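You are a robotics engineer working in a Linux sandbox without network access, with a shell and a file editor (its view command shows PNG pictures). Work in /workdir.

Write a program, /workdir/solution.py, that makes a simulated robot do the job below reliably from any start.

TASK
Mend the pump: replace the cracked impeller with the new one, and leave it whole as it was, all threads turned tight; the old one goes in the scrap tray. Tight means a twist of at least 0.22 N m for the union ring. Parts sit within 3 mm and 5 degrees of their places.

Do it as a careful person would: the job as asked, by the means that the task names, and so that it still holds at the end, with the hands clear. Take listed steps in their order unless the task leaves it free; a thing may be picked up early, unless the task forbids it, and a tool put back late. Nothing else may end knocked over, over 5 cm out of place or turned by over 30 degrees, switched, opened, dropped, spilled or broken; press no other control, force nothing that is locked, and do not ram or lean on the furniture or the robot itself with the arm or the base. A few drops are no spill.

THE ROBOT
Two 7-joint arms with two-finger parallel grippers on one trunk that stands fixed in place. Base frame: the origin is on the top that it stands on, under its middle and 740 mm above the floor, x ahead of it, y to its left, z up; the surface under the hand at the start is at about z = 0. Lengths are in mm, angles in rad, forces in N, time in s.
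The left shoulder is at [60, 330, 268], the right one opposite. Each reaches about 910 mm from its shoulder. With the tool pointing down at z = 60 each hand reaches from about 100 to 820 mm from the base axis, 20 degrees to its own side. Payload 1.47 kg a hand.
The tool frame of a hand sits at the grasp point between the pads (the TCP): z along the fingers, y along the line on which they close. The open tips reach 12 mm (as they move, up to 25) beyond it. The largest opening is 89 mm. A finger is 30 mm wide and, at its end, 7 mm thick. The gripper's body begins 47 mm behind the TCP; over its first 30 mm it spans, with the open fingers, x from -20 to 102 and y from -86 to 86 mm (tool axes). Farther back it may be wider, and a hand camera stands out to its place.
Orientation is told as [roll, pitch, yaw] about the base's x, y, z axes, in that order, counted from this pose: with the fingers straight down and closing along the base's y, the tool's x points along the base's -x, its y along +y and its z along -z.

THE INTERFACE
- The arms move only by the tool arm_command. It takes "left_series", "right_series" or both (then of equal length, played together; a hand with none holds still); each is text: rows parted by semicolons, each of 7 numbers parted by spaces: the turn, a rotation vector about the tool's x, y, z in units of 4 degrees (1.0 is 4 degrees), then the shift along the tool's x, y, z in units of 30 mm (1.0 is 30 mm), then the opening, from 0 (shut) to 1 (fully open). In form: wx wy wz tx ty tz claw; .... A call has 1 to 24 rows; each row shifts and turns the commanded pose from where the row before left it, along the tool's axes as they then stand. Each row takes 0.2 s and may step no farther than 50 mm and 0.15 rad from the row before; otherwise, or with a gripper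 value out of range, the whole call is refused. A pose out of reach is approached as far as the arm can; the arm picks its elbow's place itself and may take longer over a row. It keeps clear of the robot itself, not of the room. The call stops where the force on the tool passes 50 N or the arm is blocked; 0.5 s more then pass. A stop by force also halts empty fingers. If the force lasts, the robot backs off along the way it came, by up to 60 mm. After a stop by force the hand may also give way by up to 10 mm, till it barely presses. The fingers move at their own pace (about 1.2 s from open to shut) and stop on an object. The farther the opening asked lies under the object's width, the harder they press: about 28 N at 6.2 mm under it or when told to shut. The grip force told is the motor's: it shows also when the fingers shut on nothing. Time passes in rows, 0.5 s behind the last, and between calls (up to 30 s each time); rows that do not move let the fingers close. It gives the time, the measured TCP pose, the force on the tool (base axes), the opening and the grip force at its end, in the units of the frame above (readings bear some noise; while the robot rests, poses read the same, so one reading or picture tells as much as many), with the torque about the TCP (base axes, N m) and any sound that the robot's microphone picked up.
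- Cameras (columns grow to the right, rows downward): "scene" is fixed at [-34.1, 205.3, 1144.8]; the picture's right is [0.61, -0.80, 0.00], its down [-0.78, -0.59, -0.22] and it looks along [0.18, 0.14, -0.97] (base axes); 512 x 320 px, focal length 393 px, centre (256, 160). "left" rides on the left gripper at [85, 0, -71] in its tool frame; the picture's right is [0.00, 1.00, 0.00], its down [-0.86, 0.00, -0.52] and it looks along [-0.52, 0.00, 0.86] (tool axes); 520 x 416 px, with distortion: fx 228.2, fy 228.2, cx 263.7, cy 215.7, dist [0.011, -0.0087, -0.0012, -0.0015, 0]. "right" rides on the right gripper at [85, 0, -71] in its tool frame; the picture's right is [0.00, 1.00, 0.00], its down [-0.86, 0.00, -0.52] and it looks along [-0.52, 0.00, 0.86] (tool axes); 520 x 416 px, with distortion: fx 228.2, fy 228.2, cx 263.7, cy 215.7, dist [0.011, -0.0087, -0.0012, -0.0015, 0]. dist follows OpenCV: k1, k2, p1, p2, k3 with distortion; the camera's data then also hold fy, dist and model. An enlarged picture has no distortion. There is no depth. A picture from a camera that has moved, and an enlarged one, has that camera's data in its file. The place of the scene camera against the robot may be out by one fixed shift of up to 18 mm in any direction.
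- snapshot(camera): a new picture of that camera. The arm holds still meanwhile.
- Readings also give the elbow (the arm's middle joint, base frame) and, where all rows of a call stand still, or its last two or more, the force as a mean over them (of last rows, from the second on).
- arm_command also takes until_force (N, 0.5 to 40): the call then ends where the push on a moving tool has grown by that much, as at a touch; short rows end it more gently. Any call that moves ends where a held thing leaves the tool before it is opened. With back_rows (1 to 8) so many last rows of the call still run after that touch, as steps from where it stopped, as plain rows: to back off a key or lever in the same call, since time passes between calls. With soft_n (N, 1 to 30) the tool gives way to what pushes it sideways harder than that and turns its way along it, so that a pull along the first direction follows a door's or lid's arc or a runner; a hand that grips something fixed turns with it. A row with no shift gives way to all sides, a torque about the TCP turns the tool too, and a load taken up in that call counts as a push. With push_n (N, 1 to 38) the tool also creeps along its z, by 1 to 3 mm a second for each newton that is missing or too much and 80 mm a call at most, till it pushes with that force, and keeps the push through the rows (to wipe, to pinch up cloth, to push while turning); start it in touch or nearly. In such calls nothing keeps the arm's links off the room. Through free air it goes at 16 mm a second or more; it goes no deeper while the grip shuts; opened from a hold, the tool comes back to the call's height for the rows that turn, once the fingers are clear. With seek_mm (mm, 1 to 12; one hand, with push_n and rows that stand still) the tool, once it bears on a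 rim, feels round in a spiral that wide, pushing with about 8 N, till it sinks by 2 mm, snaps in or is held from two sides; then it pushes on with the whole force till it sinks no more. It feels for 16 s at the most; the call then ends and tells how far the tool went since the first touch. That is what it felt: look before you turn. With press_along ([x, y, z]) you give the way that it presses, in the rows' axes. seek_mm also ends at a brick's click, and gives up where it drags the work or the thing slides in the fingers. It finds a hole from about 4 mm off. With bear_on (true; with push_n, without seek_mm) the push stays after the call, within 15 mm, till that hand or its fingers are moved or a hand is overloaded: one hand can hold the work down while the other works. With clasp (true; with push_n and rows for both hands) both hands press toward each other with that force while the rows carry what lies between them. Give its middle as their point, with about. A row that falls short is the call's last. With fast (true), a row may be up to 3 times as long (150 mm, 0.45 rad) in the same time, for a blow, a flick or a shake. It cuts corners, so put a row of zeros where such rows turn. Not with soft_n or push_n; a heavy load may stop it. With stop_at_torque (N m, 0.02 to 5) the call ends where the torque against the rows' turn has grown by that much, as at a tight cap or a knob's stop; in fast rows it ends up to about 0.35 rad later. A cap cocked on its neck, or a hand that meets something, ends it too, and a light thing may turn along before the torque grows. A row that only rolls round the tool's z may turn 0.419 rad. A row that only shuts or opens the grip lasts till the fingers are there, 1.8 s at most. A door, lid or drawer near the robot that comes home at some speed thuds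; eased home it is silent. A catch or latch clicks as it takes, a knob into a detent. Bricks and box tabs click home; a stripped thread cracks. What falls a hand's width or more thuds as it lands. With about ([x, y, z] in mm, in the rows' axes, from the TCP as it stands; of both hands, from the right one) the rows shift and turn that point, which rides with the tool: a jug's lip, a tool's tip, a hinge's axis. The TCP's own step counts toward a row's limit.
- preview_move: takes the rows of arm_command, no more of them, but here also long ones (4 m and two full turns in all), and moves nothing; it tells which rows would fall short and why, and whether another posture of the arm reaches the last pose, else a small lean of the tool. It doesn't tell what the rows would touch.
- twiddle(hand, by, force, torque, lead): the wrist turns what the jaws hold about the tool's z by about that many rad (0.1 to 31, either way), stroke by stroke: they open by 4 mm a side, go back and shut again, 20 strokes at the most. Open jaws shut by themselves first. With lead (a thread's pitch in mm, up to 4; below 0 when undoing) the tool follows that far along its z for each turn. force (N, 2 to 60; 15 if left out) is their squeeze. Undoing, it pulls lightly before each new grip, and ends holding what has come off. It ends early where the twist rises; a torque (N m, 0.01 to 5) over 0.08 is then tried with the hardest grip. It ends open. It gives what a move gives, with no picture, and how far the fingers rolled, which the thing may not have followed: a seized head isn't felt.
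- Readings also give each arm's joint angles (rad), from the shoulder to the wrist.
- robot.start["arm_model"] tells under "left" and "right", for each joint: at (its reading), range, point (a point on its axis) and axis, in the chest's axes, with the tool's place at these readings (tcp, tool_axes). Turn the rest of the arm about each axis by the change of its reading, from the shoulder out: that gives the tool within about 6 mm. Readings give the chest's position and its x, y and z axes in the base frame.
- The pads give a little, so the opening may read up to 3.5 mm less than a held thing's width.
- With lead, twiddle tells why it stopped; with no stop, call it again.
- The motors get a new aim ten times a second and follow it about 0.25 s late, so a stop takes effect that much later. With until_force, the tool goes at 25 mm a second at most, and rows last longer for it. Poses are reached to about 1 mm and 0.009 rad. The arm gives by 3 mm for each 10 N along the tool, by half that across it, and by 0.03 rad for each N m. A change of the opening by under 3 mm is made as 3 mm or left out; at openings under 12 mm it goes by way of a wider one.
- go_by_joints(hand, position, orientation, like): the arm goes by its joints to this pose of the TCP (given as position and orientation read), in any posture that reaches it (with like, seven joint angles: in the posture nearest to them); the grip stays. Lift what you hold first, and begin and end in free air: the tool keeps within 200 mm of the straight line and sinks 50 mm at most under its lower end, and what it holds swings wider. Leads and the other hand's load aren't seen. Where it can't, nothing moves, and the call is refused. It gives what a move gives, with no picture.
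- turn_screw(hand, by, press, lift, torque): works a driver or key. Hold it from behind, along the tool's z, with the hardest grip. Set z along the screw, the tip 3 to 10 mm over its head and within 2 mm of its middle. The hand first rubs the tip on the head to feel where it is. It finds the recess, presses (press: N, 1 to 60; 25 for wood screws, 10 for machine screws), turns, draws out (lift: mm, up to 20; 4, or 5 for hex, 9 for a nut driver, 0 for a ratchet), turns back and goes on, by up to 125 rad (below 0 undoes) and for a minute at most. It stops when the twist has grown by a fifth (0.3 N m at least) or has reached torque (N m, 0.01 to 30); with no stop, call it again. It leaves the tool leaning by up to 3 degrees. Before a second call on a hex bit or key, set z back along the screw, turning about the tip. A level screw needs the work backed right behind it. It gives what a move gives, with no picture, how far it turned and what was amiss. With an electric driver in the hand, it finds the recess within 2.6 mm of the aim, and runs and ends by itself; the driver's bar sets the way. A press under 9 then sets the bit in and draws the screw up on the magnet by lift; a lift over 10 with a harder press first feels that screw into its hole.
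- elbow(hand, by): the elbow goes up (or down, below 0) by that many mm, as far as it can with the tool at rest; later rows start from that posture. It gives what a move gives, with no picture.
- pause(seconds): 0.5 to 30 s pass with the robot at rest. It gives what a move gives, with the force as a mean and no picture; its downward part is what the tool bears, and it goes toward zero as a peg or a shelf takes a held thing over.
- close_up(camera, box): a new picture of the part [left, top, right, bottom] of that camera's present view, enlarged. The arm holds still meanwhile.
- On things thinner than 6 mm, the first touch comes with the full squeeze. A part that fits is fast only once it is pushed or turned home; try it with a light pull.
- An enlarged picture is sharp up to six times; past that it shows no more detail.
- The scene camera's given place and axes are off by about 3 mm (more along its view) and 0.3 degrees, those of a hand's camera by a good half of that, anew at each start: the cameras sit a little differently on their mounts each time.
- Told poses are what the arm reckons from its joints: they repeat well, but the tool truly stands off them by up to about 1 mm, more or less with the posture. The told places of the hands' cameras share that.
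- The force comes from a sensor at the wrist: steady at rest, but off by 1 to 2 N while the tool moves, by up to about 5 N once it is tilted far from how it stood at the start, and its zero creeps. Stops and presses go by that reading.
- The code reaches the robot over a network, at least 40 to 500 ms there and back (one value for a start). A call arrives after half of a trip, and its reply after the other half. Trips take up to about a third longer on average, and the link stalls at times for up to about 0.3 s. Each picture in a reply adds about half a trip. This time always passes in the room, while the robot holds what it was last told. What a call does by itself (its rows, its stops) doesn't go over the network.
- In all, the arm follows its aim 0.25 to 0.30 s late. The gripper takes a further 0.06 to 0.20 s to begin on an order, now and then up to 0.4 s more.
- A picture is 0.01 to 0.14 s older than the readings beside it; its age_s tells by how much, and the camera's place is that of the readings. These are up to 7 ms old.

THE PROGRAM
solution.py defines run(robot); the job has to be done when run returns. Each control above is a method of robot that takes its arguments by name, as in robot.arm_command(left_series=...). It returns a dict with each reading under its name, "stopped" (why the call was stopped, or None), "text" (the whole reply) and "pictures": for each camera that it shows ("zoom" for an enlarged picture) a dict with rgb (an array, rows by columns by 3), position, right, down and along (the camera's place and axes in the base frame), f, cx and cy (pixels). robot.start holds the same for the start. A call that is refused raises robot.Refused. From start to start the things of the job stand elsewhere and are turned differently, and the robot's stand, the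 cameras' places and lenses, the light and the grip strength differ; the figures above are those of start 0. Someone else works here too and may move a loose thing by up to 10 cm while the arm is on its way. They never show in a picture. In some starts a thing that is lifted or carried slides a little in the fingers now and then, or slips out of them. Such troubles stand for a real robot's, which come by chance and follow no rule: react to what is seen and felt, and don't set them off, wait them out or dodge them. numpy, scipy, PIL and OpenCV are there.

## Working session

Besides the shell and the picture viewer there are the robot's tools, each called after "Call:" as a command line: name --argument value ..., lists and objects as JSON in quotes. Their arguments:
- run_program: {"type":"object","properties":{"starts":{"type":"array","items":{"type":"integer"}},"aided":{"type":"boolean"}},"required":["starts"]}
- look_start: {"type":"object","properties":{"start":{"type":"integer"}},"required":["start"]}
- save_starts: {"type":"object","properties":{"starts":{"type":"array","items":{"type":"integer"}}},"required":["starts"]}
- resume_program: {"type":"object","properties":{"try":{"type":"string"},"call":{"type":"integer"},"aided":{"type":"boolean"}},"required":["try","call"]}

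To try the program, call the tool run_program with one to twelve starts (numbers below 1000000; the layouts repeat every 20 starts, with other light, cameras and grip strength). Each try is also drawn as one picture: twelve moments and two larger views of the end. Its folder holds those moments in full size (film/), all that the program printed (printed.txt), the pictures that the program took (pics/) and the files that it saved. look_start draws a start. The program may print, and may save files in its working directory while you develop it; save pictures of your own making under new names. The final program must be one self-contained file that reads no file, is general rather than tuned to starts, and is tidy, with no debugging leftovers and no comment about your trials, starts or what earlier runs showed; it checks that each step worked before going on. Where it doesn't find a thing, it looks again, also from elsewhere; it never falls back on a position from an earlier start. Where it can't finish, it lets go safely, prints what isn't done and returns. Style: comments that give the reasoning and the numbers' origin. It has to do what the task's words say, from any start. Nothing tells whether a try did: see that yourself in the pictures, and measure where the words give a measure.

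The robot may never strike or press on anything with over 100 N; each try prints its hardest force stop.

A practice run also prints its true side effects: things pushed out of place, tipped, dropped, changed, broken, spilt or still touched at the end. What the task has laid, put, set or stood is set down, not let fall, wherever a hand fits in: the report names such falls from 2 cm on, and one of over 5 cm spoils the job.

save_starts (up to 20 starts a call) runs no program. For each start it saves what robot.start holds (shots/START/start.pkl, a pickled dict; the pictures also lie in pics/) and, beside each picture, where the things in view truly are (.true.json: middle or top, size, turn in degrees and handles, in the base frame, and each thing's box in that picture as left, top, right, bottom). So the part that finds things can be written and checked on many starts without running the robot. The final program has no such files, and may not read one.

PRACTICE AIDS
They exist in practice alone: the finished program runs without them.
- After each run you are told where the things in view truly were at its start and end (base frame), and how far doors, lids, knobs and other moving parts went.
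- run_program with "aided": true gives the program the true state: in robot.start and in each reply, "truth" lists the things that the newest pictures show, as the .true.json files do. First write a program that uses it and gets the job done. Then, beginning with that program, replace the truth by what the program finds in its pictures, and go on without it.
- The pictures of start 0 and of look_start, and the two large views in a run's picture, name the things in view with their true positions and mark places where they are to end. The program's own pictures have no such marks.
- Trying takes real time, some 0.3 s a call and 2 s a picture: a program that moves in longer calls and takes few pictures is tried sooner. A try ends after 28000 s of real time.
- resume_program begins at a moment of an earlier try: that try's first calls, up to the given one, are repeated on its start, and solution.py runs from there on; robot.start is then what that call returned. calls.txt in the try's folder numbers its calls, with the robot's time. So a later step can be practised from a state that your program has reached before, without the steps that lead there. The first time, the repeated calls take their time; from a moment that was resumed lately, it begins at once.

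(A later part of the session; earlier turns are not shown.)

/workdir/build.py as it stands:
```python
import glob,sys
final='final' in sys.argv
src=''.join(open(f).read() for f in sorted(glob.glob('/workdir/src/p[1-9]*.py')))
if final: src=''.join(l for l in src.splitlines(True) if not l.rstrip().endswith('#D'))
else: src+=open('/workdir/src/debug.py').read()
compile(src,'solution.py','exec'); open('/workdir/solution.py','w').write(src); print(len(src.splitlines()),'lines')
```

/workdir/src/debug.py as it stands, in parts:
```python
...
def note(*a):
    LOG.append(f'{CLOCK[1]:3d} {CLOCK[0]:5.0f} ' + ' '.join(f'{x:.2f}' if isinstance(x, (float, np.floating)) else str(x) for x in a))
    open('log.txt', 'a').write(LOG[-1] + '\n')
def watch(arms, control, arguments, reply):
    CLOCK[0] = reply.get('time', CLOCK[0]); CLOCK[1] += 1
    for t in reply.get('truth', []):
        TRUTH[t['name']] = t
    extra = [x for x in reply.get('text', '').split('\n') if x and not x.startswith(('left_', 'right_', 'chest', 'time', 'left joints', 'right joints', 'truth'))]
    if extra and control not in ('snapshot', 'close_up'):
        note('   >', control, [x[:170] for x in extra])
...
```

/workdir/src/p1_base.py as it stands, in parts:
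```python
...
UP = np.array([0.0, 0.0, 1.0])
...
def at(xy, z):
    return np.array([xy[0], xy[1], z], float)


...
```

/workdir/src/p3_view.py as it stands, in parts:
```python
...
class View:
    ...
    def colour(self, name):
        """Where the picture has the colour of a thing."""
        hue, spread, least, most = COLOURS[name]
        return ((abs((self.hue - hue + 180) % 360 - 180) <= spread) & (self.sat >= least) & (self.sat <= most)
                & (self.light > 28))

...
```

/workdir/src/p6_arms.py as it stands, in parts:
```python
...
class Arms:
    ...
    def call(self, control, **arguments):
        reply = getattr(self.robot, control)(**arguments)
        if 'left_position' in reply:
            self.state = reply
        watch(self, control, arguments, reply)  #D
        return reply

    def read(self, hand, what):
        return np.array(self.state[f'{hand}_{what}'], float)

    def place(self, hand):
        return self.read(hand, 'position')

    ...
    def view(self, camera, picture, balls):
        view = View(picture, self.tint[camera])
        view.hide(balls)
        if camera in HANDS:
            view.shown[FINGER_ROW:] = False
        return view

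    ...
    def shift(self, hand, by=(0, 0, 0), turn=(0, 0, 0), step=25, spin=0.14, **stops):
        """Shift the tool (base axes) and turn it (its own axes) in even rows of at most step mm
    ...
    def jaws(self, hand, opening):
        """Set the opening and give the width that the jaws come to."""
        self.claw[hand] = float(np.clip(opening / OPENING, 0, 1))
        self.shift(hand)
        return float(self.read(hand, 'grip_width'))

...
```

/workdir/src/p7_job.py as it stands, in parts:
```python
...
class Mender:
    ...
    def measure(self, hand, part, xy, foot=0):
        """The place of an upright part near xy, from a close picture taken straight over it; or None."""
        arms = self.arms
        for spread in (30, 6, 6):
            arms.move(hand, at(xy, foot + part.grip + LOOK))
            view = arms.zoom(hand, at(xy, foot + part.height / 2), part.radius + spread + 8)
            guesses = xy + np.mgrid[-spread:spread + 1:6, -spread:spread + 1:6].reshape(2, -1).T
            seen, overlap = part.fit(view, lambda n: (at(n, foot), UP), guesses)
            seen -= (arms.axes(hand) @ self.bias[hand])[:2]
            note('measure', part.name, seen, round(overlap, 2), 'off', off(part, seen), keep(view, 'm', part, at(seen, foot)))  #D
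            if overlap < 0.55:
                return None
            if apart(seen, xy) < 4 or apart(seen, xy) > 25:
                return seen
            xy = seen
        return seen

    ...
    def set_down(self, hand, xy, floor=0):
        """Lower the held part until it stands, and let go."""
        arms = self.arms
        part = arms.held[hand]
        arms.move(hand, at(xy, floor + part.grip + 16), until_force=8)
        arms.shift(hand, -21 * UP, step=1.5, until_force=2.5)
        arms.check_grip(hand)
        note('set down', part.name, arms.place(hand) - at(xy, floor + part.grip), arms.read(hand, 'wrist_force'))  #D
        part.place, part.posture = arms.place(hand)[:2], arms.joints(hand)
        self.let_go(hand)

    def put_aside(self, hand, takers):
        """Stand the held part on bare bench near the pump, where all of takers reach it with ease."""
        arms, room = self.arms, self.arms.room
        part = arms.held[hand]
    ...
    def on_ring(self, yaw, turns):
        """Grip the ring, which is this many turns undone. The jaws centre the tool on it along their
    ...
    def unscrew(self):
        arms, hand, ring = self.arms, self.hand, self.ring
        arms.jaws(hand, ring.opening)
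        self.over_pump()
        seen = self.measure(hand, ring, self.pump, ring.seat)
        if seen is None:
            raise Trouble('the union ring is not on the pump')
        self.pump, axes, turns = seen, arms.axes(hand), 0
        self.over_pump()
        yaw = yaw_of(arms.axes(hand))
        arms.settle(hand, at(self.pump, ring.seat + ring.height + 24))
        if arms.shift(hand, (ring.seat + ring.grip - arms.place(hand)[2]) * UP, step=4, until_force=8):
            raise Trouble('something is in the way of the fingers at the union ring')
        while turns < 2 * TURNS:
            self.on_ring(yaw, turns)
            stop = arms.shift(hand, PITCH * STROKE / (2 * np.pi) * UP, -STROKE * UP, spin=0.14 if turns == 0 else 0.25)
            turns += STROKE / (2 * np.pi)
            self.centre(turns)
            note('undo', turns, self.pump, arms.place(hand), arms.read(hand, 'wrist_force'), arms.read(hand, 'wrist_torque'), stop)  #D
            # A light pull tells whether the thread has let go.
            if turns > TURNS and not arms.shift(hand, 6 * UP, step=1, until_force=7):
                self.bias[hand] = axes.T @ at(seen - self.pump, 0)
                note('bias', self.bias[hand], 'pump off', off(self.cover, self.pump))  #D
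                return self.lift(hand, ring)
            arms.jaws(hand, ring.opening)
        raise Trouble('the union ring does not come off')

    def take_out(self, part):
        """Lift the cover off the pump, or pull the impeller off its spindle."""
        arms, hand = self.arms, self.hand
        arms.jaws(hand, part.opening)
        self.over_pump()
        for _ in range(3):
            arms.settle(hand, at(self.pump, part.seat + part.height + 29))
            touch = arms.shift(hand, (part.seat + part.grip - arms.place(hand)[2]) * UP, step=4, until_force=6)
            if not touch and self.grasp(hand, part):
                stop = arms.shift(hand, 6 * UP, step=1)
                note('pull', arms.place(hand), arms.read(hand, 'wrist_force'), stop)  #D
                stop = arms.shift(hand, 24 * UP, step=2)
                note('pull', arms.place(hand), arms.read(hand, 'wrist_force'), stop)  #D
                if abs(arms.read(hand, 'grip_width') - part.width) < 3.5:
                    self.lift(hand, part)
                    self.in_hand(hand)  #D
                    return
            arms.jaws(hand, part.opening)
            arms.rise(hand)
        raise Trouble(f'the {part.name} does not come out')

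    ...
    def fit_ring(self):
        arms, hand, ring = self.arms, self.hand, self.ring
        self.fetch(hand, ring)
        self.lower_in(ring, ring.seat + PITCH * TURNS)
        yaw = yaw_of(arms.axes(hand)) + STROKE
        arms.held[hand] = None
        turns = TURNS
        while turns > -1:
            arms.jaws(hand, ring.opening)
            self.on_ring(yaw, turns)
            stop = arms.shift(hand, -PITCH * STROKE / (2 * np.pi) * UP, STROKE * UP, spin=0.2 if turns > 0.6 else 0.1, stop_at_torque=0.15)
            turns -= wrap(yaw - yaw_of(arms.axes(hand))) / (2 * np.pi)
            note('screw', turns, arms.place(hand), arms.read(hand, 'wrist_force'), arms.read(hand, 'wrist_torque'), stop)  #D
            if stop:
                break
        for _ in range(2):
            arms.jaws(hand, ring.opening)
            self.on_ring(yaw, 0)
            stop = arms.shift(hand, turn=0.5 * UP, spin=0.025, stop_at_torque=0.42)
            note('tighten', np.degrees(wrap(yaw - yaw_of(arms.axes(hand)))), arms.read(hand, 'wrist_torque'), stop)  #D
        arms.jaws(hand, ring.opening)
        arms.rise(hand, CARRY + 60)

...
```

```bash
cd /workdir && cut -c1-230 runs/013_start0/log.txt; wc -l src/*.py
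```

```text
 12    19 survey [340. 150.] [ 55.  612.5] [230.  30.]
 13    22 visit left [340. 150.] slack 87.33 [-0.29 -0.46  0.87  2.65  0.47  0.85 -2.41] 2
 13    22 make way right [0.25 0.   0.   1.4  0.   1.74 2.46] 85.00 282.01 2
 17    28 measure union ring [339.98 151.2 ] 0.86 off (array([-0.02,  1.2 ]), 0) k01m
 17    28 visit left [339.98 151.2 ] slack 87.70 [-0.28 -0.46  0.86  2.66  0.46  0.85 -2.41] 2
 24    40 undo 0.25 [339.89 150.2 ] [339.2 151.4 128. ] [-7.8  1.7  6. ] [ 0.17 -0.28 -0.02] None
 28    48 undo 0.50 [339.9  149.96] [339.7 150.3 127.7] [-0.7  1.7  2.6] [ 0.04 -0.27 -0.04] None
 32    57 undo 0.75 [339.65 150.19] [339.7 150.1 128.2] [ 4.7 -1.5  0.2] [-0.19  0.55  0.01] None
 36    65 undo 1.00 [339.86 149.92] [339.7 150.2 129.1] [-1.4  0.7  2.2] [-0.04 -0.01  0.02] None
 40    74 undo 1.25 [339.56 150.16] [339.6 150.1 128.1] [3.8 1.  0.1] [-0.24  0.58  0.03] None
 44    82 undo 1.50 [339.69 149.97] [339.5 150.3 130.1] [2.6 0.3 0.3] [-0.09  0.39  0.04] None
 48    91 undo 1.75 [339.78 150.21] [339.9 150.  131. ] [ 0.1 -0.1  0.5] [0.04 0.   0.  ] None
 52    99 undo 2.00 [339.84 150.11] [339.8 150.5 131.8] [-1.1  0.1  0.8] [ 0.03  0.   -0.02] None
 56   108 undo 2.25 [339.84 150.11] [339.6 150.5 130.6] [-6.7  3.5  6.8] [ 0.32 -0.42 -0.05] None
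 60   117 undo 2.50 [339.84 150.11] [339.8 150.4 133. ] [0.  0.6 1.2] [-0.05  0.03  0.02] None
 64   126 undo 2.75 [339.84 150.11] [339.7 150.2 132.6] [1.1 0.7 1.1] [-0.03  0.05  0.03] None
 68   134 undo 3.00 [339.84 150.11] [339.6 150.3 133.1] [-0.3 -1.5  0.3] [0.   0.08 0.  ] None
 72   143 undo 3.25 [339.84 150.11] [339.6 150.1 134.4] [ 0.2 -0.1  0.1] [-0.01  0.    0.  ] None
 73   145 bias [-0.66  0.88 -0.  ] pump off (array([-0.16,  0.11]), 0)
 75   146 in hand union ring [ 0.01  1.2  -1.42] 0.76 true (array([ 0.38, -0.14,  0.1 ]), 0) k02h
 75   146 visit left [340. -35.] slack 23.00 [-1.02 -0.94  1.88  2.19  1.15  1.   -1.15] 2
 77   149 spot [340. -35.] 1.00 1.00 true (array([-0.71, -0.56, -0.1 ]), 0)
 79   160    > arm_command ["stopped in row 13 (left hand): the force on the tool changed by as much as was asked; the commanded pose now lies on the row's line, as far along as the tool got"]
 79   160 set down union ring [0.8 0.1 0.3] [ 0.  -0.5  0.9]
 82   165 visit left [339.84 150.11] slack 87.51 [-0.29 -0.46  0.87  2.65  0.47  0.85 -2.41] 2
 89   177 pull [339.3 150.1 165.2] [0.4 0.2 0.3] None
 90   180 pull [339.3 149.9 189.4] [ 0.2  0.3 -0.1] None
 92   182 in hand cover [ 5.87 -3.9   8.92] 0.75 true (array([-0.47, -0.35,  0.9 ]), 0) k03h
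 92   182 visit left [400. 330.] slack 52.00 [ 0.01 -0.07 -0.01  2.71 -0.    0.5  -2.62] 2
 94   184 spot [400. 330.] 1.00 1.00 true (array([ 0.08, -0.53,  1.2 ]), 0)
 96   194    > arm_command ["stopped in row 13 (left hand): the force on the tool changed by as much as was asked; the commanded pose now lies on the row's line, as far along as the tool got"]
 96   194 set down cover [ 0.  -0.1  1.2] [ 0.  -0.3  0.6]
 99   199 visit left [339.84 150.11] slack 87.51 [-0.29 -0.46  0.87  2.65  0.47  0.85 -2.41] 2
104   208 pull [339.4 150.8 137.7] [  4.6  -2.8 -13.7] None
105   211 pull [340.6 150.4 167.6] [-0.1 -0.1  0.1] None
107   212 in hand cracked impeller [-5.01  3.26 39.25] 0.82 true (array([ 0.25, -0.13,  1.1 ]), 2) k04h
107   212 visit left [ 55.  612.5] slack 41.01 [-1.22 -0.32 -0.42  2.89 -0.25  0.55 -2.2 ] 2
110   218 tray [ 55.  612.5] [ 50.  612.5] true (array([ 0.42, -0.5 ,  0.3 ]), 2)
112   228    > arm_command ["stopped in row 13 (left hand): the force on the tool changed by as much as was asked; the commanded pose now lies on the row's line, as far along as the tool got"]
112   228 set down cracked impeller [-1.9  0.9  0.8] [-0.3 -0.3  0.9]
115   233 visit left [230.  30.] slack 58.00 [ 0.26 -0.11  0.82  2.69  0.15  0.53 -1.15] 2
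119   240 measure new impeller [235.37  33.17] 0.95 off (array([0.37, 0.17]), 0) k05m
121   242 measure new impeller [235.46  33.4 ] 0.95 off (array([0.46, 0.4 ]), 0) k06m
128   252 in hand new impeller [ 1.41 -0.94  0.6 ] 0.59 true (array([ 0.09, -0.43,  0.9 ]), 0) k07h
128   252 visit left [339.84 150.11] slack 87.51 [-0.29 -0.46  0.87  2.65  0.47  0.85 -2.41] 2
130   254 in hand new impeller [-0.01  1.46  0.89] 0.67 true (array([-0.25, -0.31,  1.2 ]), 1) k08h
135   264    > arm_command ["stopped in row 18 (left hand): the force on the tool changed by as much as was asked; the commanded pose now lies on the row's line, as far along as the tool got"]
135   264 lower new impeller [ 0.46 -0.31 14.4 ] [0.1 0.  0.7] stopped in row 18 (left hand): the force on the tool changed by as much as was asked; the commanded pose now lies on the row's line, as far along as the tool got
136   269 pushed 0.00 [-8.   5.4 25.6]
144   282    > arm_command ["stopped in row 14 (left hand): the force on the tool changed by as much as was asked; the commanded pose now lies on the row's line, as far along as the tool got"]
144   282 touch 150.60 [-0.5  0.2  0.9]
145   286    > arm_command ["stopped in row 13 (left hand): the force on the tool changed by as much as was asked; the commanded pose now lies on the row's line, as far along as the tool got"]
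145   286 pressed 150.80 [-0.4  0.   1.9]
147   289 visit left [400.  329.9] slack 52.00 [ 0.01 -0.07 -0.01  2.71 -0.    0.5  -2.62] 2
150   292 measure cover [400.8 330. ] 0.97 off (array([0.8, 0. ]), 0) k09m
157   302 in hand cover [ 1.43  0.26 -0.92] 0.86 true (array([ 1.36, -0.47,  0.8 ]), 0) k10h
157   302 visit left [339.84 150.11] slack 87.51 [-0.29 -0.46  0.87  2.65  0.47  0.85 -2.41] 2
159   305 in hand cover [ 1.74 -0.41 -1.03] 0.84 true (array([1.  , 0.41, 0.4 ]), 0) k11h
162   311    > arm_command ["stopped in row 9 (left hand): the force on the tool changed by as much as was asked; the commanded pose now lies on the row's line, as far along as the tool got"]
162   311 lower cover [ 0.66 -0.11  3.8 ] [0.1 0.2 0.6] stopped in row 9 (left hand): the force on the tool changed by as much as was asked; the commanded pose now lies on the row's line, as far along as the tool got
165   315 visit left [340.8 -34.9] slack 23.00 [-1.03 -0.93  1.88  2.19  1.15  1.   -1.15] 2
168   319 measure union ring [340.77 -34.41] 0.94 off (array([-0.23,  0.59]), 0) k12m
172   326 bad grasp union ring 45.50
173   328 pick failed None
175   331 visit left [340.77 -34.41] slack 23.00 [-1.03 -0.93  1.88  2.19  1.15  0.99 -1.15] 2
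178   334 measure union ring [269.77  29.82] 0.81 off (array([ 0.77, -0.18]), 0) k13m
180   338 visit left [269.77  29.82] slack 23.00 [-0.72 -0.66  1.78  2.54  1.06  0.76 -1.36] 2
183   341 measure union ring [269.4   29.76] 0.95 off (array([ 0.4 , -0.24]), 0) k14m
190   351 in hand union ring [ 0.01  1.37 -1.36] 0.81 true (array([ 0.13, -0.24,  0.1 ]), 0) k15h
190   351 visit left [339.84 150.11] slack 87.51 [-0.29 -0.46  0.87  2.65  0.47  0.85 -2.41] 2
192   354 in hand union ring [ 0.39  0.78 -1.  ] 0.77 true (array([ 0.55,  0.03, -0.6 ]), 0) k16h
197   363    > arm_command ["stopped in row 7 (left hand): the force on the tool changed by as much as was asked; the commanded pose now lies on the row's line, as far along as the tool got"]
197   363 lower union ring [-0.34 -0.11  0.1 ] [-1.1  1.8  0.7] stopped in row 7 (left hand): the force on the tool changed by as much as was asked; the commanded pose now lies on the row's line, as far along as the tool got
201   372 screw 2.75 [339.3 149.8 132.8] [-0.7  0.1  0.7] [ 0.   -0.07 -0.02] None
205   381 screw 2.50 [339.6 149.8 131.8] [-0.7  0.9  0.8] [-0.09 -0.06 -0.01] None
209   389 screw 2.25 [339.5 149.7 131.1] [0.8 0.  1.1] [0.13 0.12 0.03] None
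213   398 screw 2.00 [339.4 149.9 130.3] [-0.6 -0.6  0.3] [ 0.14 -0.03  0.  ] None
217   407 screw 1.75 [339.7 150.2 130.7] [-0.8 -0.4  1.1] [ 0.09 -0.05  0.04] None
221   415 screw 1.50 [339.6 149.8 129.8] [-0.6 -0.3  0.7] [ 0.09  0.02 -0.02] None
225   424 screw 1.25 [339.8 149.9 129.6] [ 0.1 -0.5  0.9] [0.06 0.03 0.01] None
229   433 screw 1.00 [339.1 149.8 128.7] [-3.5 -1.7  1.8] [ 0.01 -0.06  0.03] None
233   442 screw 0.75 [340.2 150.4 127.7] [4.6 0.2 0.6] [-0.04 -0.29  0.04] None
237   451 screw 0.50 [340.1 150.2 127.3] [5.2 1.1 0.9] [-0.03 -0.37 -0.01] None
241   462 screw 0.25 [340.2 150.2 126.6] [7.3 0.2 0.6] [0.17 0.09 0.04] None
245   473 screw 0.00 [340.3 150.2 126.5] [4.7 1.  1.2] [ 0.08 -0.14  0.01] None
249   481    > arm_command ['stopped in row 3 (left hand): the torque grew by the amount asked; the commanded pose is now the measured one']
249   481 screw -0.01 [339.5 150.4 127.1] [ 0.4 -1.7  0.8] [ 0.44 -0.96  0.24] stopped in row 3 (left hand): the torque grew by the amount asked; the commanded pose is now the measured one
253   487    > arm_command ['stopped in row 6 (left hand): the torque grew by the amount asked; the commanded pose is now the measured one']
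253   487 tighten 6.29 [ 0.26  0.23 -0.13] stopped in row 6 (left hand): the torque grew by the amount asked; the commanded pose is now the measured one
257   493    > arm_command ['stopped in row 3 (left hand): the torque grew by the amount asked; the commanded pose is now the measured one']
257   493 tighten 0.96 [ 0.01 -0.14 -0.65] stopped in row 3 (left hand): the torque grew by the amount asked; the commanded pose is now the measured one
   35 src/debug.py
   74 src/p1_base.py
  102 src/p2_kin.py
   83 src/p3_view.py
  131 src/p4_room.py
   77 src/p5_parts.py
  260 src/p6_arms.py
  388 src/p7_job.py
 1150 total
```

View /workdir/runs/013_start0/film.png

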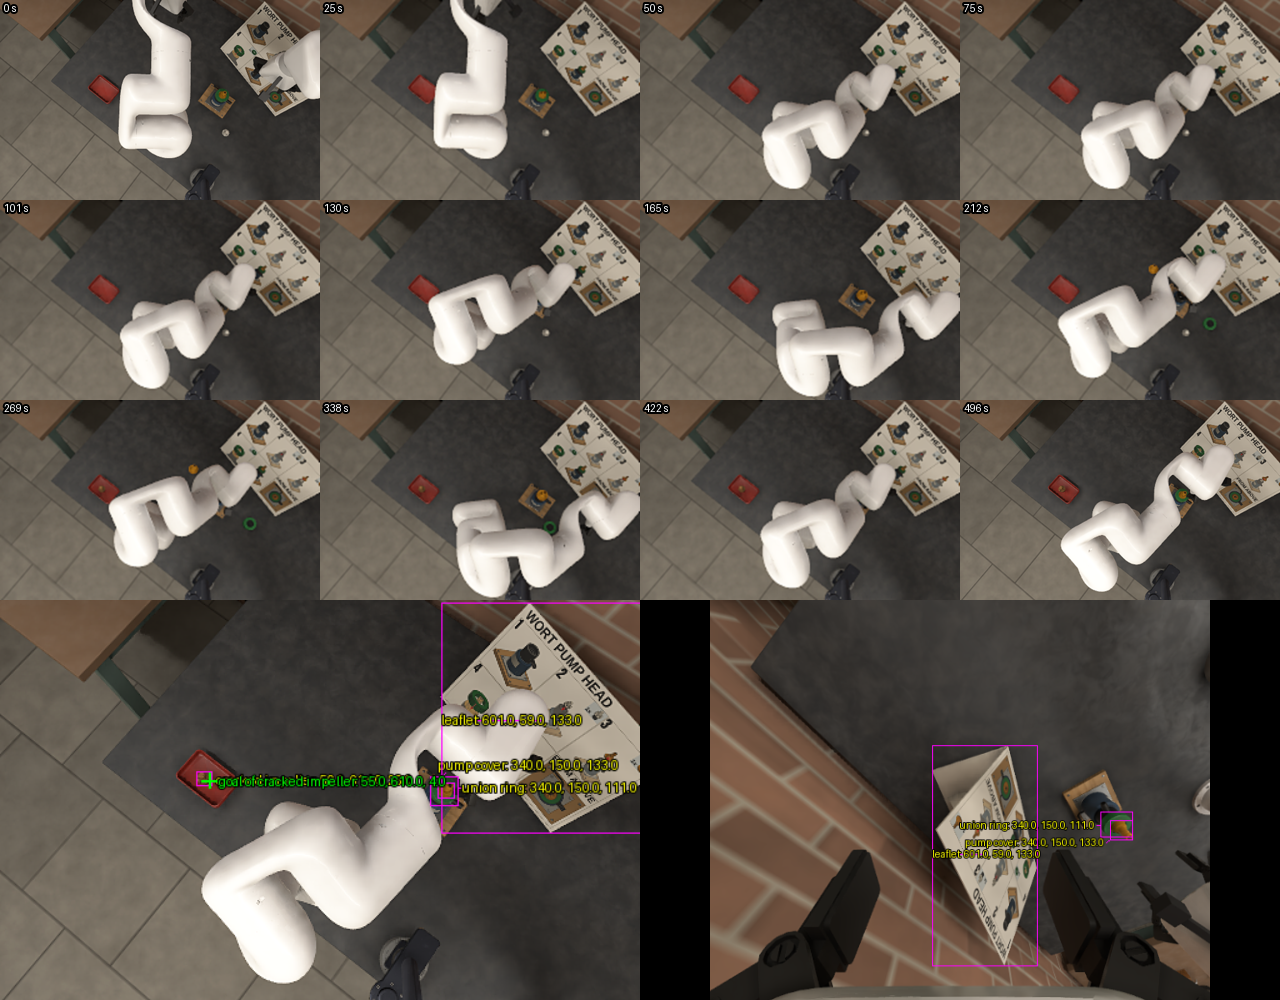

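```bash
cd /workdir && python - <<'E'
s=open('src/p7_job.py').read()
s=s.replace('''            guesses = xy + np.mgrid''','''            if foot and part is self.ring:      # the cover's barb hides some of it
                view.shown &= ~ndimage.binary_dilation(view.colour('brass'), iterations=2)
            guesses = xy + np.mgrid''')
s=s.replace('''arms.read(hand, 'wrist_force'), stop)  #D
        return high
''','''arms.read(hand, 'wrist_force'))  #D
        if high > (17 if part is self.new else 2.5):
            arms.call('arm_command', **{f'{hand}_series': f'0 0 0 0 0 0 {arms.claw[hand]}'}, push_n=9, seek_mm=3)
            high = arms.place(hand)[2] - part.grip - rest
            note('sought', part.name, arms.place(hand) - at(self.pump, rest + part.grip), arms.read(hand, 'wrist_force'))  #D
        return high
''')
s=s.replace('''        for _ in range(2):
            arms.jaws(hand, ring.opening)
            self.on_ring(yaw, 0)
            stop = arms.shift(hand, turn=0.5 * UP, spin=0.025, stop_at_torque=0.42)
''','''        arms.shift(hand, turn=0.27 * UP, spin=0.03)
        note('over', arms.read(hand, 'wrist_torque'))  #D
        for _ in range(2):
            arms.jaws(hand, ring.opening)
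            self.on_ring(yaw, 0)
            stop = arms.shift(hand, turn=0.3 * UP, spin=0.015, stop_at_torque=0.35)
''')
s=s.replace("arms.read(hand, 'wrist_torque'), stop)  #D","arms.read(hand, 'wrist_torque'), bool(stop))  #D")
open('src/p7_job.py','w').write(s)
s=open('src/debug.py').read()
s=s.replace("    if extra and control","    extra = [x for x in extra if 'changed by as much as was asked' not in x and 'grew by the amount asked' not in x]\n    if extra and control")
open('src/debug.py','w').write(s)
E
python build.py
cat > lg.py <<'E'
import sys,glob,re
# lg.py first_run_number [regex to keep | -regex to drop]
n=sys.argv[1].split('-'); pat=sys.argv[2] if len(sys.argv)>2 else '-undo|screw|visit|pull'
for d in sorted(glob.glob('runs/*')):
    k=int(d[5:8])
    if int(n[0])<=k<=int(n[-1]):
        try: L=open(d+'/log.txt').read().splitlines()
        except FileNotFoundError: L=[]
        L=[l for l in L if (not re.search(pat[1:],l) if pat[0]=='-' else re.search(pat,l))]
        if L: print('==',d)
        for l in L: print(re.sub(r' +',' ',l.replace('array',''))[:int(sys.argv[3]) if len(sys.argv)>3 else 170])
E
```

```text
1159 lines
```

Call:
run_program --starts '[1,2,3,4,5,6]' --aided true

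```text
start 1: the program ran to its end; ended at 503 s after 257 calls; force stops 0; side effects: none; picture: runs/014_start1/film.png
truly, at the start (base frame, mm): new impeller middle [105.0, 12.0, 24.0], turned 66.0 degrees; pump cover middle [113.0, -99.0, 133.0], turned 135.0 degrees; union ring middle [113.0, -99.0, 111.0], turned 135.0 degrees; scrap top [640.0, -223.0, 4.0], turned 134.0 degrees; scrap tray middle [640.0, -223.0, 12.0], turned 134.0 degrees
truly, at the end (base frame, mm): new impeller middle [113.0, -99.0, 103.0], turned 125.0 degrees; pump cover middle [114.0, -99.0, 133.0], turned 135.0 degrees; union ring middle [113.0, -99.0, 111.0], turned -152.0 degrees; cracked impeller middle [638.0, -221.0, 28.0], turned 46.0 degrees; scrap top [640.0, -223.0, 4.0], turned 134.0 degrees; leaflet middle [-236.0, -93.0, 133.0], turned 120.0 degrees
calls 257 time 502.6

start 2: the program ran to its end; ended at 259 s after 134 calls; force stops 0; side effects: none; picture: runs/014_start2/film.png
truly, at the start (base frame, mm): new impeller middle [163.0, 258.0, 24.0], turned -104.0 degrees; pump cover middle [110.0, 150.0, 133.0], turned 90.0 degrees; union ring middle [110.0, 150.0, 111.0], turned 90.0 degrees; scrap top [395.0, -310.0, 4.0], turned 89.0 degrees
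truly, at the end (base frame, mm): new impeller middle [163.0, 258.0, 24.0], turned -104.0 degrees; pump cover middle [251.0, 15.0, 27.0], turned 75.0 degrees; union ring middle [295.0, 151.0, 9.0], turned 147.0 degrees; cracked impeller middle [401.0, -311.0, 28.0], turned -2.0 degrees; scrap top [395.0, -310.0, 4.0], turned 89.0 degrees; scrap tray middle [395.0, -310.0, 12.0], turned 89.0 degrees
Not done: Trouble('the right hand finds no way to (165, 260)') 
calls 134 time 258.5

start 3: the program ran to its end; ended at 208 s after 120 calls; force stops 0; side effects: hb impeller old is still touched; picture: runs/014_start3/film.png
truly, at the start (base frame, mm): new impeller middle [394.0, -24.0, 24.0], turned 93.0 degrees; pump cover middle [340.0, 100.0, 133.0], turned -90.0 degrees; union ring middle [340.0, 100.0, 111.0], turned -90.0 degrees; scrap top [55.0, 560.0, 4.0], turned -91.0 degrees
truly, at the end (base frame, mm): new impeller middle [394.0, -24.0, 24.0], turned 93.0 degrees; pump cover middle [401.0, 279.0, 27.0], turned 0.0 degrees; union ring middle [175.0, 8.0, 9.0], turned 13.0 degrees; cracked impeller middle [575.0, 293.0, 417.0], turned -41.0 degrees; scrap top [55.0, 560.0, 4.0], turned -91.0 degrees
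Not done: Trouble('the left hand finds no way to (55, 565)') 
calls 110 time 206.4

start 4: the program ran to its end; ended at 584 s after 310 calls; force stops 0; side effects: none; picture: runs/014_start4/film.png
truly, at the start (base frame, mm): new impeller middle [172.0, 267.0, 24.0], turned 60.0 degrees; pump cover middle [260.0, 300.0, 133.0], turned 90.0 degrees; union ring middle [260.0, 300.0, 111.0], turned 90.0 degrees; scrap top [545.0, -160.0, 4.0], turned 89.0 degrees
truly, at the end (base frame, mm): pump cover middle [260.0, 300.0, 133.0], turned 90.0 degrees; union ring middle [260.0, 300.0, 111.0], turned 26.0 degrees; cracked impeller middle [549.0, -158.0, 28.0], turned 30.0 degrees; scrap top [545.0, -160.0, 4.0], turned 89.0 degrees; leaflet middle [60.0, 633.0, 133.0], turned 88.0 degrees
calls 310 time 583.8

start 5: the program ran to its end; ended at 249 s after 123 calls; force stops 0; side effects: hb impeller old is still touched; picture: runs/014_start5/film.png
truly, at the start (base frame, mm): new impeller middle [363.0, -20.0, 24.0], turned 130.0 degrees; pump cover middle [340.0, 100.0, 133.0], turned -90.0 degrees; union ring middle [340.0, 100.0, 111.0], turned -90.0 degrees; leaflet middle [558.0, -187.0, 133.0], turned -90.0 degrees
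truly, at the end (base frame, mm): new impeller middle [363.0, -20.0, 24.0], turned 130.0 degrees; pump cover middle [176.0, 9.0, 27.0], turned 60.0 degrees; union ring middle [526.0, 134.0, 9.0], turned -56.0 degrees; cracked impeller middle [578.0, 290.0, 400.0], turned -27.0 degrees; scrap top [55.0, 560.0, 4.0], turned -91.0 degrees; leaflet middle [558.0, -187.0, 133.0], turned -90.0 degrees
Not done: Trouble('the left hand finds no way to (55, 560)') 
calls 113 time 244.5

start 6: the program ran to its end; ended at 436 s after 251 calls; force stops 0; side effects: none; picture: runs/014_start6/film.png
truly, at the start (base frame, mm): new impeller middle [66.0, 67.0, 24.0], turned -27.0 degrees; pump cover middle [113.0, -99.0, 133.0], turned 135.0 degrees; union ring middle [113.0, -99.0, 111.0], turned 135.0 degrees; scrap top [640.0, -222.0, 4.0], turned 134.0 degrees; scrap tray middle [640.0, -222.0, 12.0], turned 134.0 degrees
truly, at the end (base frame, mm): new impeller middle [113.0, -99.0, 102.0], turned -12.0 degrees; pump cover middle [114.0, -99.0, 133.0], turned 135.0 degrees; union ring middle [113.0, -99.0, 111.0], turned 131.0 degrees; cracked impeller middle [639.0, -226.0, 28.0], turned 74.0 degrees; scrap top [640.0, -222.0, 4.0], turned 134.0 degrees; leaflet middle [-261.0, -65.0, 133.0], turned 123.0 degrees
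calls 251 time 435.5
```

```bash
cd /workdir; for s in 2 3 5; do echo == $s; grep -v -E "undo|screw|pull" runs/014_start$s/log.txt | tr -s ' ' | cut -c1-250 | tail -22; done
```

```text
== 2
134 258 visit right [165. 260.] slack 10.58 [-2.64 -1.35 -1.68 1.57 -1.35 1.46 1.78] 3
134 258 visit right [165. 260.] slack 5.95 [ 1.1 0.66 0.36 1.66 -0.28 0.87 1.57] 2
134 258 make way left [ 2.25 -0.9 0. 1.7 0. 2.34 -2.13] 13.71 55.97 None
134 258 make way left [ 2.25 -0.9 0. 1.4 0. 2.64 -2.13] 13.71 55.97 None
134 258 make way left [ 2.25 -0.9 0. 2. 0. 2.04 -2.13] 13.71 55.97 None
134 258 make way left [ 2.25 -0.9 0. 1.1 0. 2.94 -2.13] 13.71 55.97 None
134 258 make way left [ 2.25 -0.9 0. 2.3 0. 1.74 -2.13] 13.71 55.97 None
134 258 make way left [ 2.5 -0.9 0. 1.7 0. 2.34 -2.13] 27.47 38.92 None
134 258 visit right [165. 260.] slack 6.71 [ 0.65 0.93 0.99 1.61 -0.86 1.09 0.31] 2
134 258 make way left [ 2.25 -0.6 0. 1.4 0. 2.34 -2.13] 13.71 50.99 None
134 258 make way left [ 2.25 -0.6 0. 1.1 0. 2.64 -2.13] 13.71 50.99 None
134 258 make way left [ 2.25 -0.6 0. 2. 0. 1.74 -2.13] 13.71 50.99 None
134 258 make way left [ 2.25 -0.9 0. 1.7 0. 2.34 -2.13] 13.71 48.43 None
134 258 make way left [ 2.25 -0.9 0. 1.4 0. 2.64 -2.13] 13.71 48.43 None
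134 258 make way left [ 2.25 -0.9 0. 2. 0. 2.04 -2.13] 13.71 48.43 None
134 258 visit right [165. 260.] slack 5.78 [ 1.95 0.77 -0.7 1.63 0.58 0.95 0.52] 2
134 258 make way left [ 2.5 -0.9 0. 1.7 0. 2.34 -2.13] 27.47 34.82 None
134 258 make way left [ 2.5 -0.9 0. 1.4 0. 2.64 -2.13] 27.47 34.82 None
134 258 make way left [ 2.5 -0.9 0. 2. 0. 2.04 -2.13] 27.47 34.82 None
134 258 make way left [ 2.5 -0.9 0. 2.3 0. 1.74 -2.13] 26.38 34.82 None
134 258 make way left [ 2.25 -0.6 0. 1.4 0. 2.34 -2.13] 13.71 44.46 None
134 258 make way left [ 2.25 -0.6 0. 1.1 0. 2.64 -2.13] 13.71 44.46 None
== 3
101 191 visit left [339.97 100. ] slack 89.41 [-0.22 -0.32 0.91 2.56 0.35 0.81 -2.2 ] 2
109 204 in hand cracked impeller [-4.81 0.86 39.27] 0.84 true (array([ 0.56, 0.44, -0.3 ]), 1) k04h
109 204 visit left [ 55. 565.] slack 62.00 [ 0.17 -0.56 -1.46 2.64 2.28 -0.78 -2.41] 2
110 206 refused it found no way there; nothing moved
110 206 visit left [ 55. 565.] slack 62.00 [ 0.17 -0.61 -1.45 2.65 2.23 -0.81 -1.57] 2
110 206 refused it found no way there; nothing moved
110 206 visit left [ 55. 565.] slack 62.00 [ 0.16 -0.52 -1.47 2.63 2.33 -0.75 -2.2 ] 2
110 206 refused it found no way there; nothing moved
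110 206 visit left [ 55. 565.] slack 60.22 [ 0.18 -0.67 -1.44 2.66 2.18 -0.85 -1.78] 2
110 206 refused it found no way there; nothing moved
110 206 visit left [ 55. 565.] slack 62.00 [ 0.16 -0.4 -1.51 2.61 2.47 -0.68 -1.57] 2
110 206 refused it found no way there; nothing moved
110 206 visit left [ 55. 565.] slack 62.00 [ 0.16 -0.34 -1.54 2.59 2.56 -0.64 -2.2 ] 2
110 206 refused it found no way there; nothing moved
110 206 visit left [ 55. 565.] slack 62.00 [ 0.16 -0.34 -1.54 2.59 2.56 -0.64 -1.15] 2
110 206 refused it found no way there; nothing moved
110 206 visit left [ 55. 565.] slack 47.68 [ 0.2 -0.8 -1.43 2.69 2.08 -0.95 -2.2 ] 2
110 206 refused it found no way there; nothing moved
110 206 visit left [ 55. 565.] slack 62.00 [ 0.17 -0.61 -1.45 2.65 2.23 -0.81 0.52] 2
110 206 refused it found no way there; nothing moved
110 206 visit left [ 55. 565.] slack 58.53 [ 0.17 -0.56 -1.46 2.64 2.28 -0.78 0.73] 2
110 206 refused it found no way there; nothing moved
== 5
101 221 visit left [339.83 100.38] slack 74.37 [-0.1 -0.28 0.79 2.57 0.28 0.79 -2.41] 2
112 241 in hand cracked impeller [-6.11 3.01 41.72] 0.83 true (array([-0.32, -0.51, 0.7 ]), 3) k05h
112 241 visit left [ 55. 560.] slack 62.00 [ 0.14 -0.56 -1.43 2.66 2.29 -0.77 -2.41] 2
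113 244 refused it found no way there; nothing moved
113 244 visit left [ 55. 560.] slack 62.00 [ 0.14 -0.51 -1.44 2.65 2.34 -0.74 -2.2 ] 2
113 244 refused it found no way there; nothing moved
113 244 visit left [ 55. 560.] slack 60.44 [ 0.16 -0.66 -1.42 2.68 2.19 -0.84 -1.78] 2
113 244 refused it found no way there; nothing moved
113 244 visit left [ 55. 560.] slack 62.00 [ 0.15 -0.6 -1.43 2.67 2.24 -0.8 -1.57] 2
113 244 refused it found no way there; nothing moved
113 244 visit left [ 55. 560.] slack 62.00 [ 0.12 -0.36 -1.49 2.62 2.52 -0.65 -2.41] 2
113 244 refused it found no way there; nothing moved
113 244 visit left [ 55. 560.] slack 62.00 [ 0.12 -0.36 -1.49 2.62 2.52 -0.65 -1.36] 2
113 244 refused it found no way there; nothing moved
113 244 visit left [ 55. 560.] slack 62.00 [ 0.12 -0.27 -1.53 2.6 2.65 -0.61 -1.78] 2
113 244 refused it found no way there; nothing moved
113 244 visit left [ 55. 560.] slack 47.75 [ 0.15 -0.6 -1.43 2.67 2.24 -0.8 -2.62] 2
113 244 refused it found no way there; nothing moved
113 244 visit left [ 55. 560.] slack 55.90 [ 0.13 -0.25 -1.55 2.59 2.69 -0.6 -1.57] 2
113 244 refused it found no way there; nothing moved
113 244 visit left [ 55. 560.] slack 62.00 [ 0.12 -0.3 -1.52 2.6 2.61 -0.62 0.1 ] 2
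113 244 refused it found no way there; nothing moved
```

```bash
cd /workdir && for s in 1 4 6; do echo == $s; grep -v -E "undo|screw|visit|spot|set down" runs/014_start$s/log.txt | sed 's/array//g' | tr -s ' ' | cut -c1-160; done
```

```text
== 1
 12 18 survey [125. -95.] [ 637.5 -222.5] [110. 15.]
 13 22 make way left [0.25 0. 0. 1.7 0. 1.44 2.41] 115.00 201.55 2
 20 31 measure union ring [112.44 -97.36] 0.97 off (([-0.56, 1.64]), 0) k01m
 22 33 measure union ring [112.03 -97.71] 0.97 off (([-0.97, 1.29]), 0) k02m
 84 164 bias [ 1.38 -1.38 0. ] pump off (([ 0.4, -0.1]), 0)
 86 166 in hand union ring [-1.26 1.59 -1.04] 0.75 true (([-0.6 , 0.13, -0.6 ]), 0) k03h
100 196 pull [113.5 -98.7 165. ] [-0.1 -0.2 0.1] None
101 199 pull [113.6 -98.5 189.1] [-0.4 -0.2 0. ] None
103 200 in hand cover [4.26 3.26 8.08] 0.73 true (([-0.37, 0.48, 0.3 ]), 0) k04h
118 229 pull [ 113.4 -100. 139.8] [-1.4 1.1 -8.5] None
119 232 pull [113.4 -99.5 168.4] [-0.4 -0.4 0. ] None
121 233 in hand cracked impeller [-7.63 7.32 39.73] 0.84 true (([ 0.78, -0.45, 0.09]), 0) k05h
124 238 tray [ 637.5 -222.5] [ 638.75 -221.25] true (([ 1.03, 0.43, -0.2 ]), 1)
133 258 measure new impeller [104.94 11.8 ] 0.97 off (([-0.06, -0.2 ]), 0) k06m
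135 260 measure new impeller [104.91 11.6 ] 0.97 off (([-0.09, -0.4 ]), 0) k07m
142 269 in hand new impeller [ 3.64 -1.3 -5.66] 0.61 true (([-0.49, -0.37, 0. ]), 0) k08h
145 273 in hand new impeller [ 3.84 -8.36 5.36] 0.33 true (([-0.5, 0.2, 0.1]), 0) k09h
150 282 lower new impeller [-0.4 -0. 14. ] [-0.3 0.1 0.7]
151 287 pushed 0.80 [-0.7 -0.9 1.3]
159 299 touch 152.00 [-0.4 -0.2 0.9]
160 302 pressed 151.90 [-0.5 -0.6 1.9]
165 309 measure cover [ 309.63 -100.72] 0.97 off (([0.63, 0.28]), 0) k10m
172 319 in hand cover [-4.15 4.01 3.27] 0.82 true (([ 0.3 , 0.49, -0.2 ]), 0) k11h
174 321 in hand cover [-2.12 2.64 0.95] 0.79 true (([-0.12, 0.65, -0.3 ]), 1) k12h
179 329 lower cover [0.2 0.7 3.8] [-0.3 0. 0.9]
180 346 > arm_command ['the right tool went since the first touch: [1.1, 0.7, -3.8]', 'stopped in row 1 (right hand): it sank and bears again, or is held from t
180 346 sought cover [1.5 1.3 0. ] [-0.7 0.1 1.2]
186 354 measure union ring [245.55 34.39] 0.94 off (([ 0.55, -0.61]), 0) k13m
191 362 in hand union ring [ 0.16 2.18 -1.37] 0.80 true (([0.61, 0.38, 0.2 ]), 0) k14h
193 364 in hand union ring [ 0.39 2.25 -1.01] 0.84 true (([ 1.4 , 0.28, -0. ]), 0) k15h
198 373 lower union ring [-0.3 -0.7 0.4] [-0.5 0. 0.9]
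247 486 over [-0.01 0. 0.76]
251 494 tighten 2.28 [ 0.7 -0.01 -0.05] True
255 499 tighten 0.79 [ 0.54 0.02 -0.18] True
== 4
 12 18 survey [265. 300.] [ 545. -162.5] [170. 265.]
 13 21 make way left [ 0. 0. 0. 1.4 0. 1.74 -2.08] 37.77 45.68 2
 18 29 measure union ring [259.69 298.81] 0.97 off (([-0.31, -1.19]), 0) k01m
 20 30 measure union ring [259.71 298.7 ] 0.96 off (([-0.29, -1.3 ]), 0) k02m
117 232 bias [1.11 0.6 0. ] pump off (([ 0. , -0.07]), 0)
119 234 in hand union ring [1.37 1.19 0.34] 0.78 true (([0.91, 0.4 , 0. ]), 1) k03h
135 266 pull [260.1 299.7 164.7] [-0.1 0.1 0. ] None
136 269 pull [260.3 299.8 189.7] [0.1 0.2 0.2] None
138 270 in hand cover [ 3.36 -3.47 14.43] 0.73 true (([-0.76, -0.03, -0.4 ]), 0) k04h
138 270 make way left [ 0.5 0. 0. 1.4 0. 1.74 -2.09] 11.39 40.70 2
139 272 travel ended None [-0.35 0. 0.35 0. 0. -0. 0. ]
139 272 make way left [ 0.5 0. 0. 1.1 0. 2.04 -2.09] 11.39 40.70 2
140 274 travel ended None [-0.35 -0. 0.35 0. 0.01 -0. 0. ]
140 274 make way left [ 0.5 0. 0. 1.7 0. 1.44 -2.09] 11.39 40.70 2
141 275 travel ended None [-0.34 0. 0.34 -0. 0. 0. 0. ]
141 275 make way left [ 0.25 0. 0. 1.4 0. 1.74 -2.09] 25.30 22.80 2
150 295 make way left [ 0.5 0. 0. 1.4 0. 1.74 -2.08] 11.39 40.86 2
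151 298 travel ended None [-0.34 0. 0.34 -0. 0. 0. 0. ]
151 298 make way left [ 0.5 0. 0. 1.7 0. 1.44 -2.08] 11.39 40.86 2
152 299 travel ended None [-0.33 0. 0.33 0. 0. 0. 0. ]
152 299 make way left [ 0.5 0. 0. 1.1 0. 2.04 -2.08] 11.39 40.86 2
153 301 travel ended None [-0.33 -0. 0.33 0. 0. -0. 0. ]
153 301 make way left [ 0.25 0. 0. 1.4 0. 1.74 -2.08] 25.30 22.95 2
162 314 pull [260.1 299.6 137.4] [ 1.6 4. -7.3] None
163 317 pull [259.5 300.3 166.8] [ 0.1 0.2 -0.6] None
165 318 in hand cracked impeller [-7.26 5.51 42.31] 0.80 true (([-1.1 , 0.22, -0.1 ]), 2) k05h
165 318 make way left [ 0.25 -0.3 0. 1.1 0. 2.34 -2.09] 22.83 58.02 2
169 324 tray [ 545. -162.5] [ 550. -157.5] true (([-1.41, -0.07, -0. ]), 2)
174 338 make way left [ 0.5 -0.3 0. 1.1 0. 2.34 -2.1 ] 10.30 41.55 2
179 346 measure new impeller [172.24 266.1 ] 0.97 off (([ 0.24, -0.9 ]), 0) k06m
186 355 in hand new impeller [ 4.06 -12.8 26.47] 0.39 true (([ 0.39, -1.05, -0.6 ]), 0) k07h
188 357 in hand new impeller [ 1.04 -0.7 0.56] 0.38 true (([0.09, 0.44, 0.1 ]), 0) k08h
193 366 lower new impeller [-0.5 -0.33 13.6 ] [0.2 0.2 0.4]
194 372 pushed 0.40 [-0.6 -2.2 15.1]
202 384 touch 151.70 [ 0.2 -0.4 0.9]
203 389 pressed 151.70 [-2. -9.2 25.5]
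210 398 measure cover [154.22 136.03] 0.97 off (([0.22, 0.03]), 0) k09m
217 407 in hand cover [ 0.42 0.98 -0.78] 0.81 true (([ 0. , -0.14, 0.3 ]), 0) k10h
220 411 in hand cover [ 0.07 -0.05 -1.27] 0.81 true (([ 0.25, -0.55, -0.7 ]), 0) k11h
225 419 lower cover [0.7 0.87 0.5 ] [-0.2 -0.3 0.8]
232 429 measure union ring [296.83 114.42] 0.94 off (([ 0.83, -0.58]), 0) k12m
239 439 in hand union ring [-0.21 1.53 0.31] 0.76 true (([-0.1, 0.3, -0.2]), 0) k13h
242 443 in hand union ring [-1.07 1.81 -1.02] 0.78 true (([-0.42, -0.71, -0.2 ]), 0) k14h
247 451 lower union ring [ 0.3 -0.43 0.4 ] [ 0.6 1.9 -3.3]
300 569 over [-0.17 0.17 0.62]
304 575 tighten -0.02 [-0.85 -0.08 -0.18] True
308 580 tighten 0.49 [1.02 0.14 0.08] True
== 6
 12 16 survey [130. -90.] [ 640. -225.] [75. 65.]
 13 19 make way left [0.25 0. 0. 1.7 0. 1.44 2.42] 114.07 198.29 2
 20 29 measure union ring [114.14 -99.7 ] 0.98 off (([ 1.14, -0.7 ]), 0) k01m
 22 30 measure union ring [114.1 -99.69] 0.97 off (([ 1.1 , -0.69]), 0) k02m
 79 140 bias [-0.7 1. 0.01] pump off (([ 0.1, -0. ]), 0)
 81 142 in hand union ring [-0.5 0.77 -1.46] 0.76 true (([-0.8, -0.5, -0.4]), 0) k03h
 95 169 pull [112.7 -99.5 165.4] [-0.4 0.6 -0.5] None
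 96 172 pull [112.9 -99.8 189.1] [-0.4 0.5 -0.3] None
 98 173 in hand cover [5.7 3.03 7.2 ] 0.73 true (([ 1.2 , 0.18, -0.71]), 0) k04h
110 197 pull [112.8 -99.6 138.1] [ 0.9 4.6 -12.8] None
111 200 pull [112.8 -98.2 167.5] [-0.2 0.3 -0.5] None
113 201 in hand cracked impeller [-9.35 9.73 36.39] 0.85 true (([0.11, 0.3 , 0.6 ]), 1) k05h
116 206 tray [ 640. -225.] [ 636.25 -223.75] true (([0.16, 0.51, 1.4 ]), 1)
125 224 measure new impeller [66.31 66.94] 0.97 off (([ 0.31, -0.06]), 0) k06m
127 226 measure new impeller [66.71 67.18] 0.96 off (([0.71, 0.18]), 0) k07m
134 234 in hand new impeller [ 1.7 0.7 -5.99] 0.40 true (([ 0.02, 0.17, -0.6 ]), 1) k08h
137 236 in hand new impeller [ 3.87 -7.07 1.62] 0.33 true (([-0.8 , 0.27, -1. ]), 0) k09h
142 244 lower new impeller [ 0.9 0.2 13.4] [-0.1 0.5 0. ]
143 250 pushed -0.80 [-0.1 0.4 0.6]
151 260 touch 150.10 [-0.4 -0.2 0.6]
152 264 pressed 150.20 [-0.6 0.5 -0.5]
157 269 measure cover [ 310.45 -109.26] 0.97 off (([-0.55, -0.26]), 0) k10m
164 278 in hand cover [ 1.72 -0.89 -1.6 ] 0.85 true (([ 0.58, -0.12, -1.2 ]), 0) k11h
166 280 in hand cover [-1.29 1.85 1.74] 0.81 true (([ 1.1 , 0.63, -0.5 ]), 0) k12h
169 285 lower cover [0.5 0. 2.9] [-0.2 0.5 -0.4]
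170 292 > arm_command ['the right tool went since the first touch: [1.3, -1.3, 0.1]', 'stopped in row 1 (right hand): it sank and bears again, or is held from t
170 292 sought cover [ 1.3 -0.9 -0.6] [-0.9 0.9 0.4]
176 300 measure union ring [258.59 19.79] 0.94 off (([-0.41, -0.21]), 0) k13m
183 308 in hand union ring [-0.72 1.92 -1.51] 0.75 true (([-0.82, 0.1 , -0.1 ]), 0) k14h
185 311 in hand union ring [-0.28 1.49 -1.21] 0.82 true (([0.07, 0.3 , 0. ]), 1) k15h
188 317 lower union ring [0.1 0.1 0.4] [-0.7 0.4 0.3]
241 423 over [ 0.02 -0.02 0.76]
245 428 tighten -0.01 [-0.21 0.02 -0.09] True
249 432 tighten 0.10 [ 0.59 -0.12 -0.04] True
```

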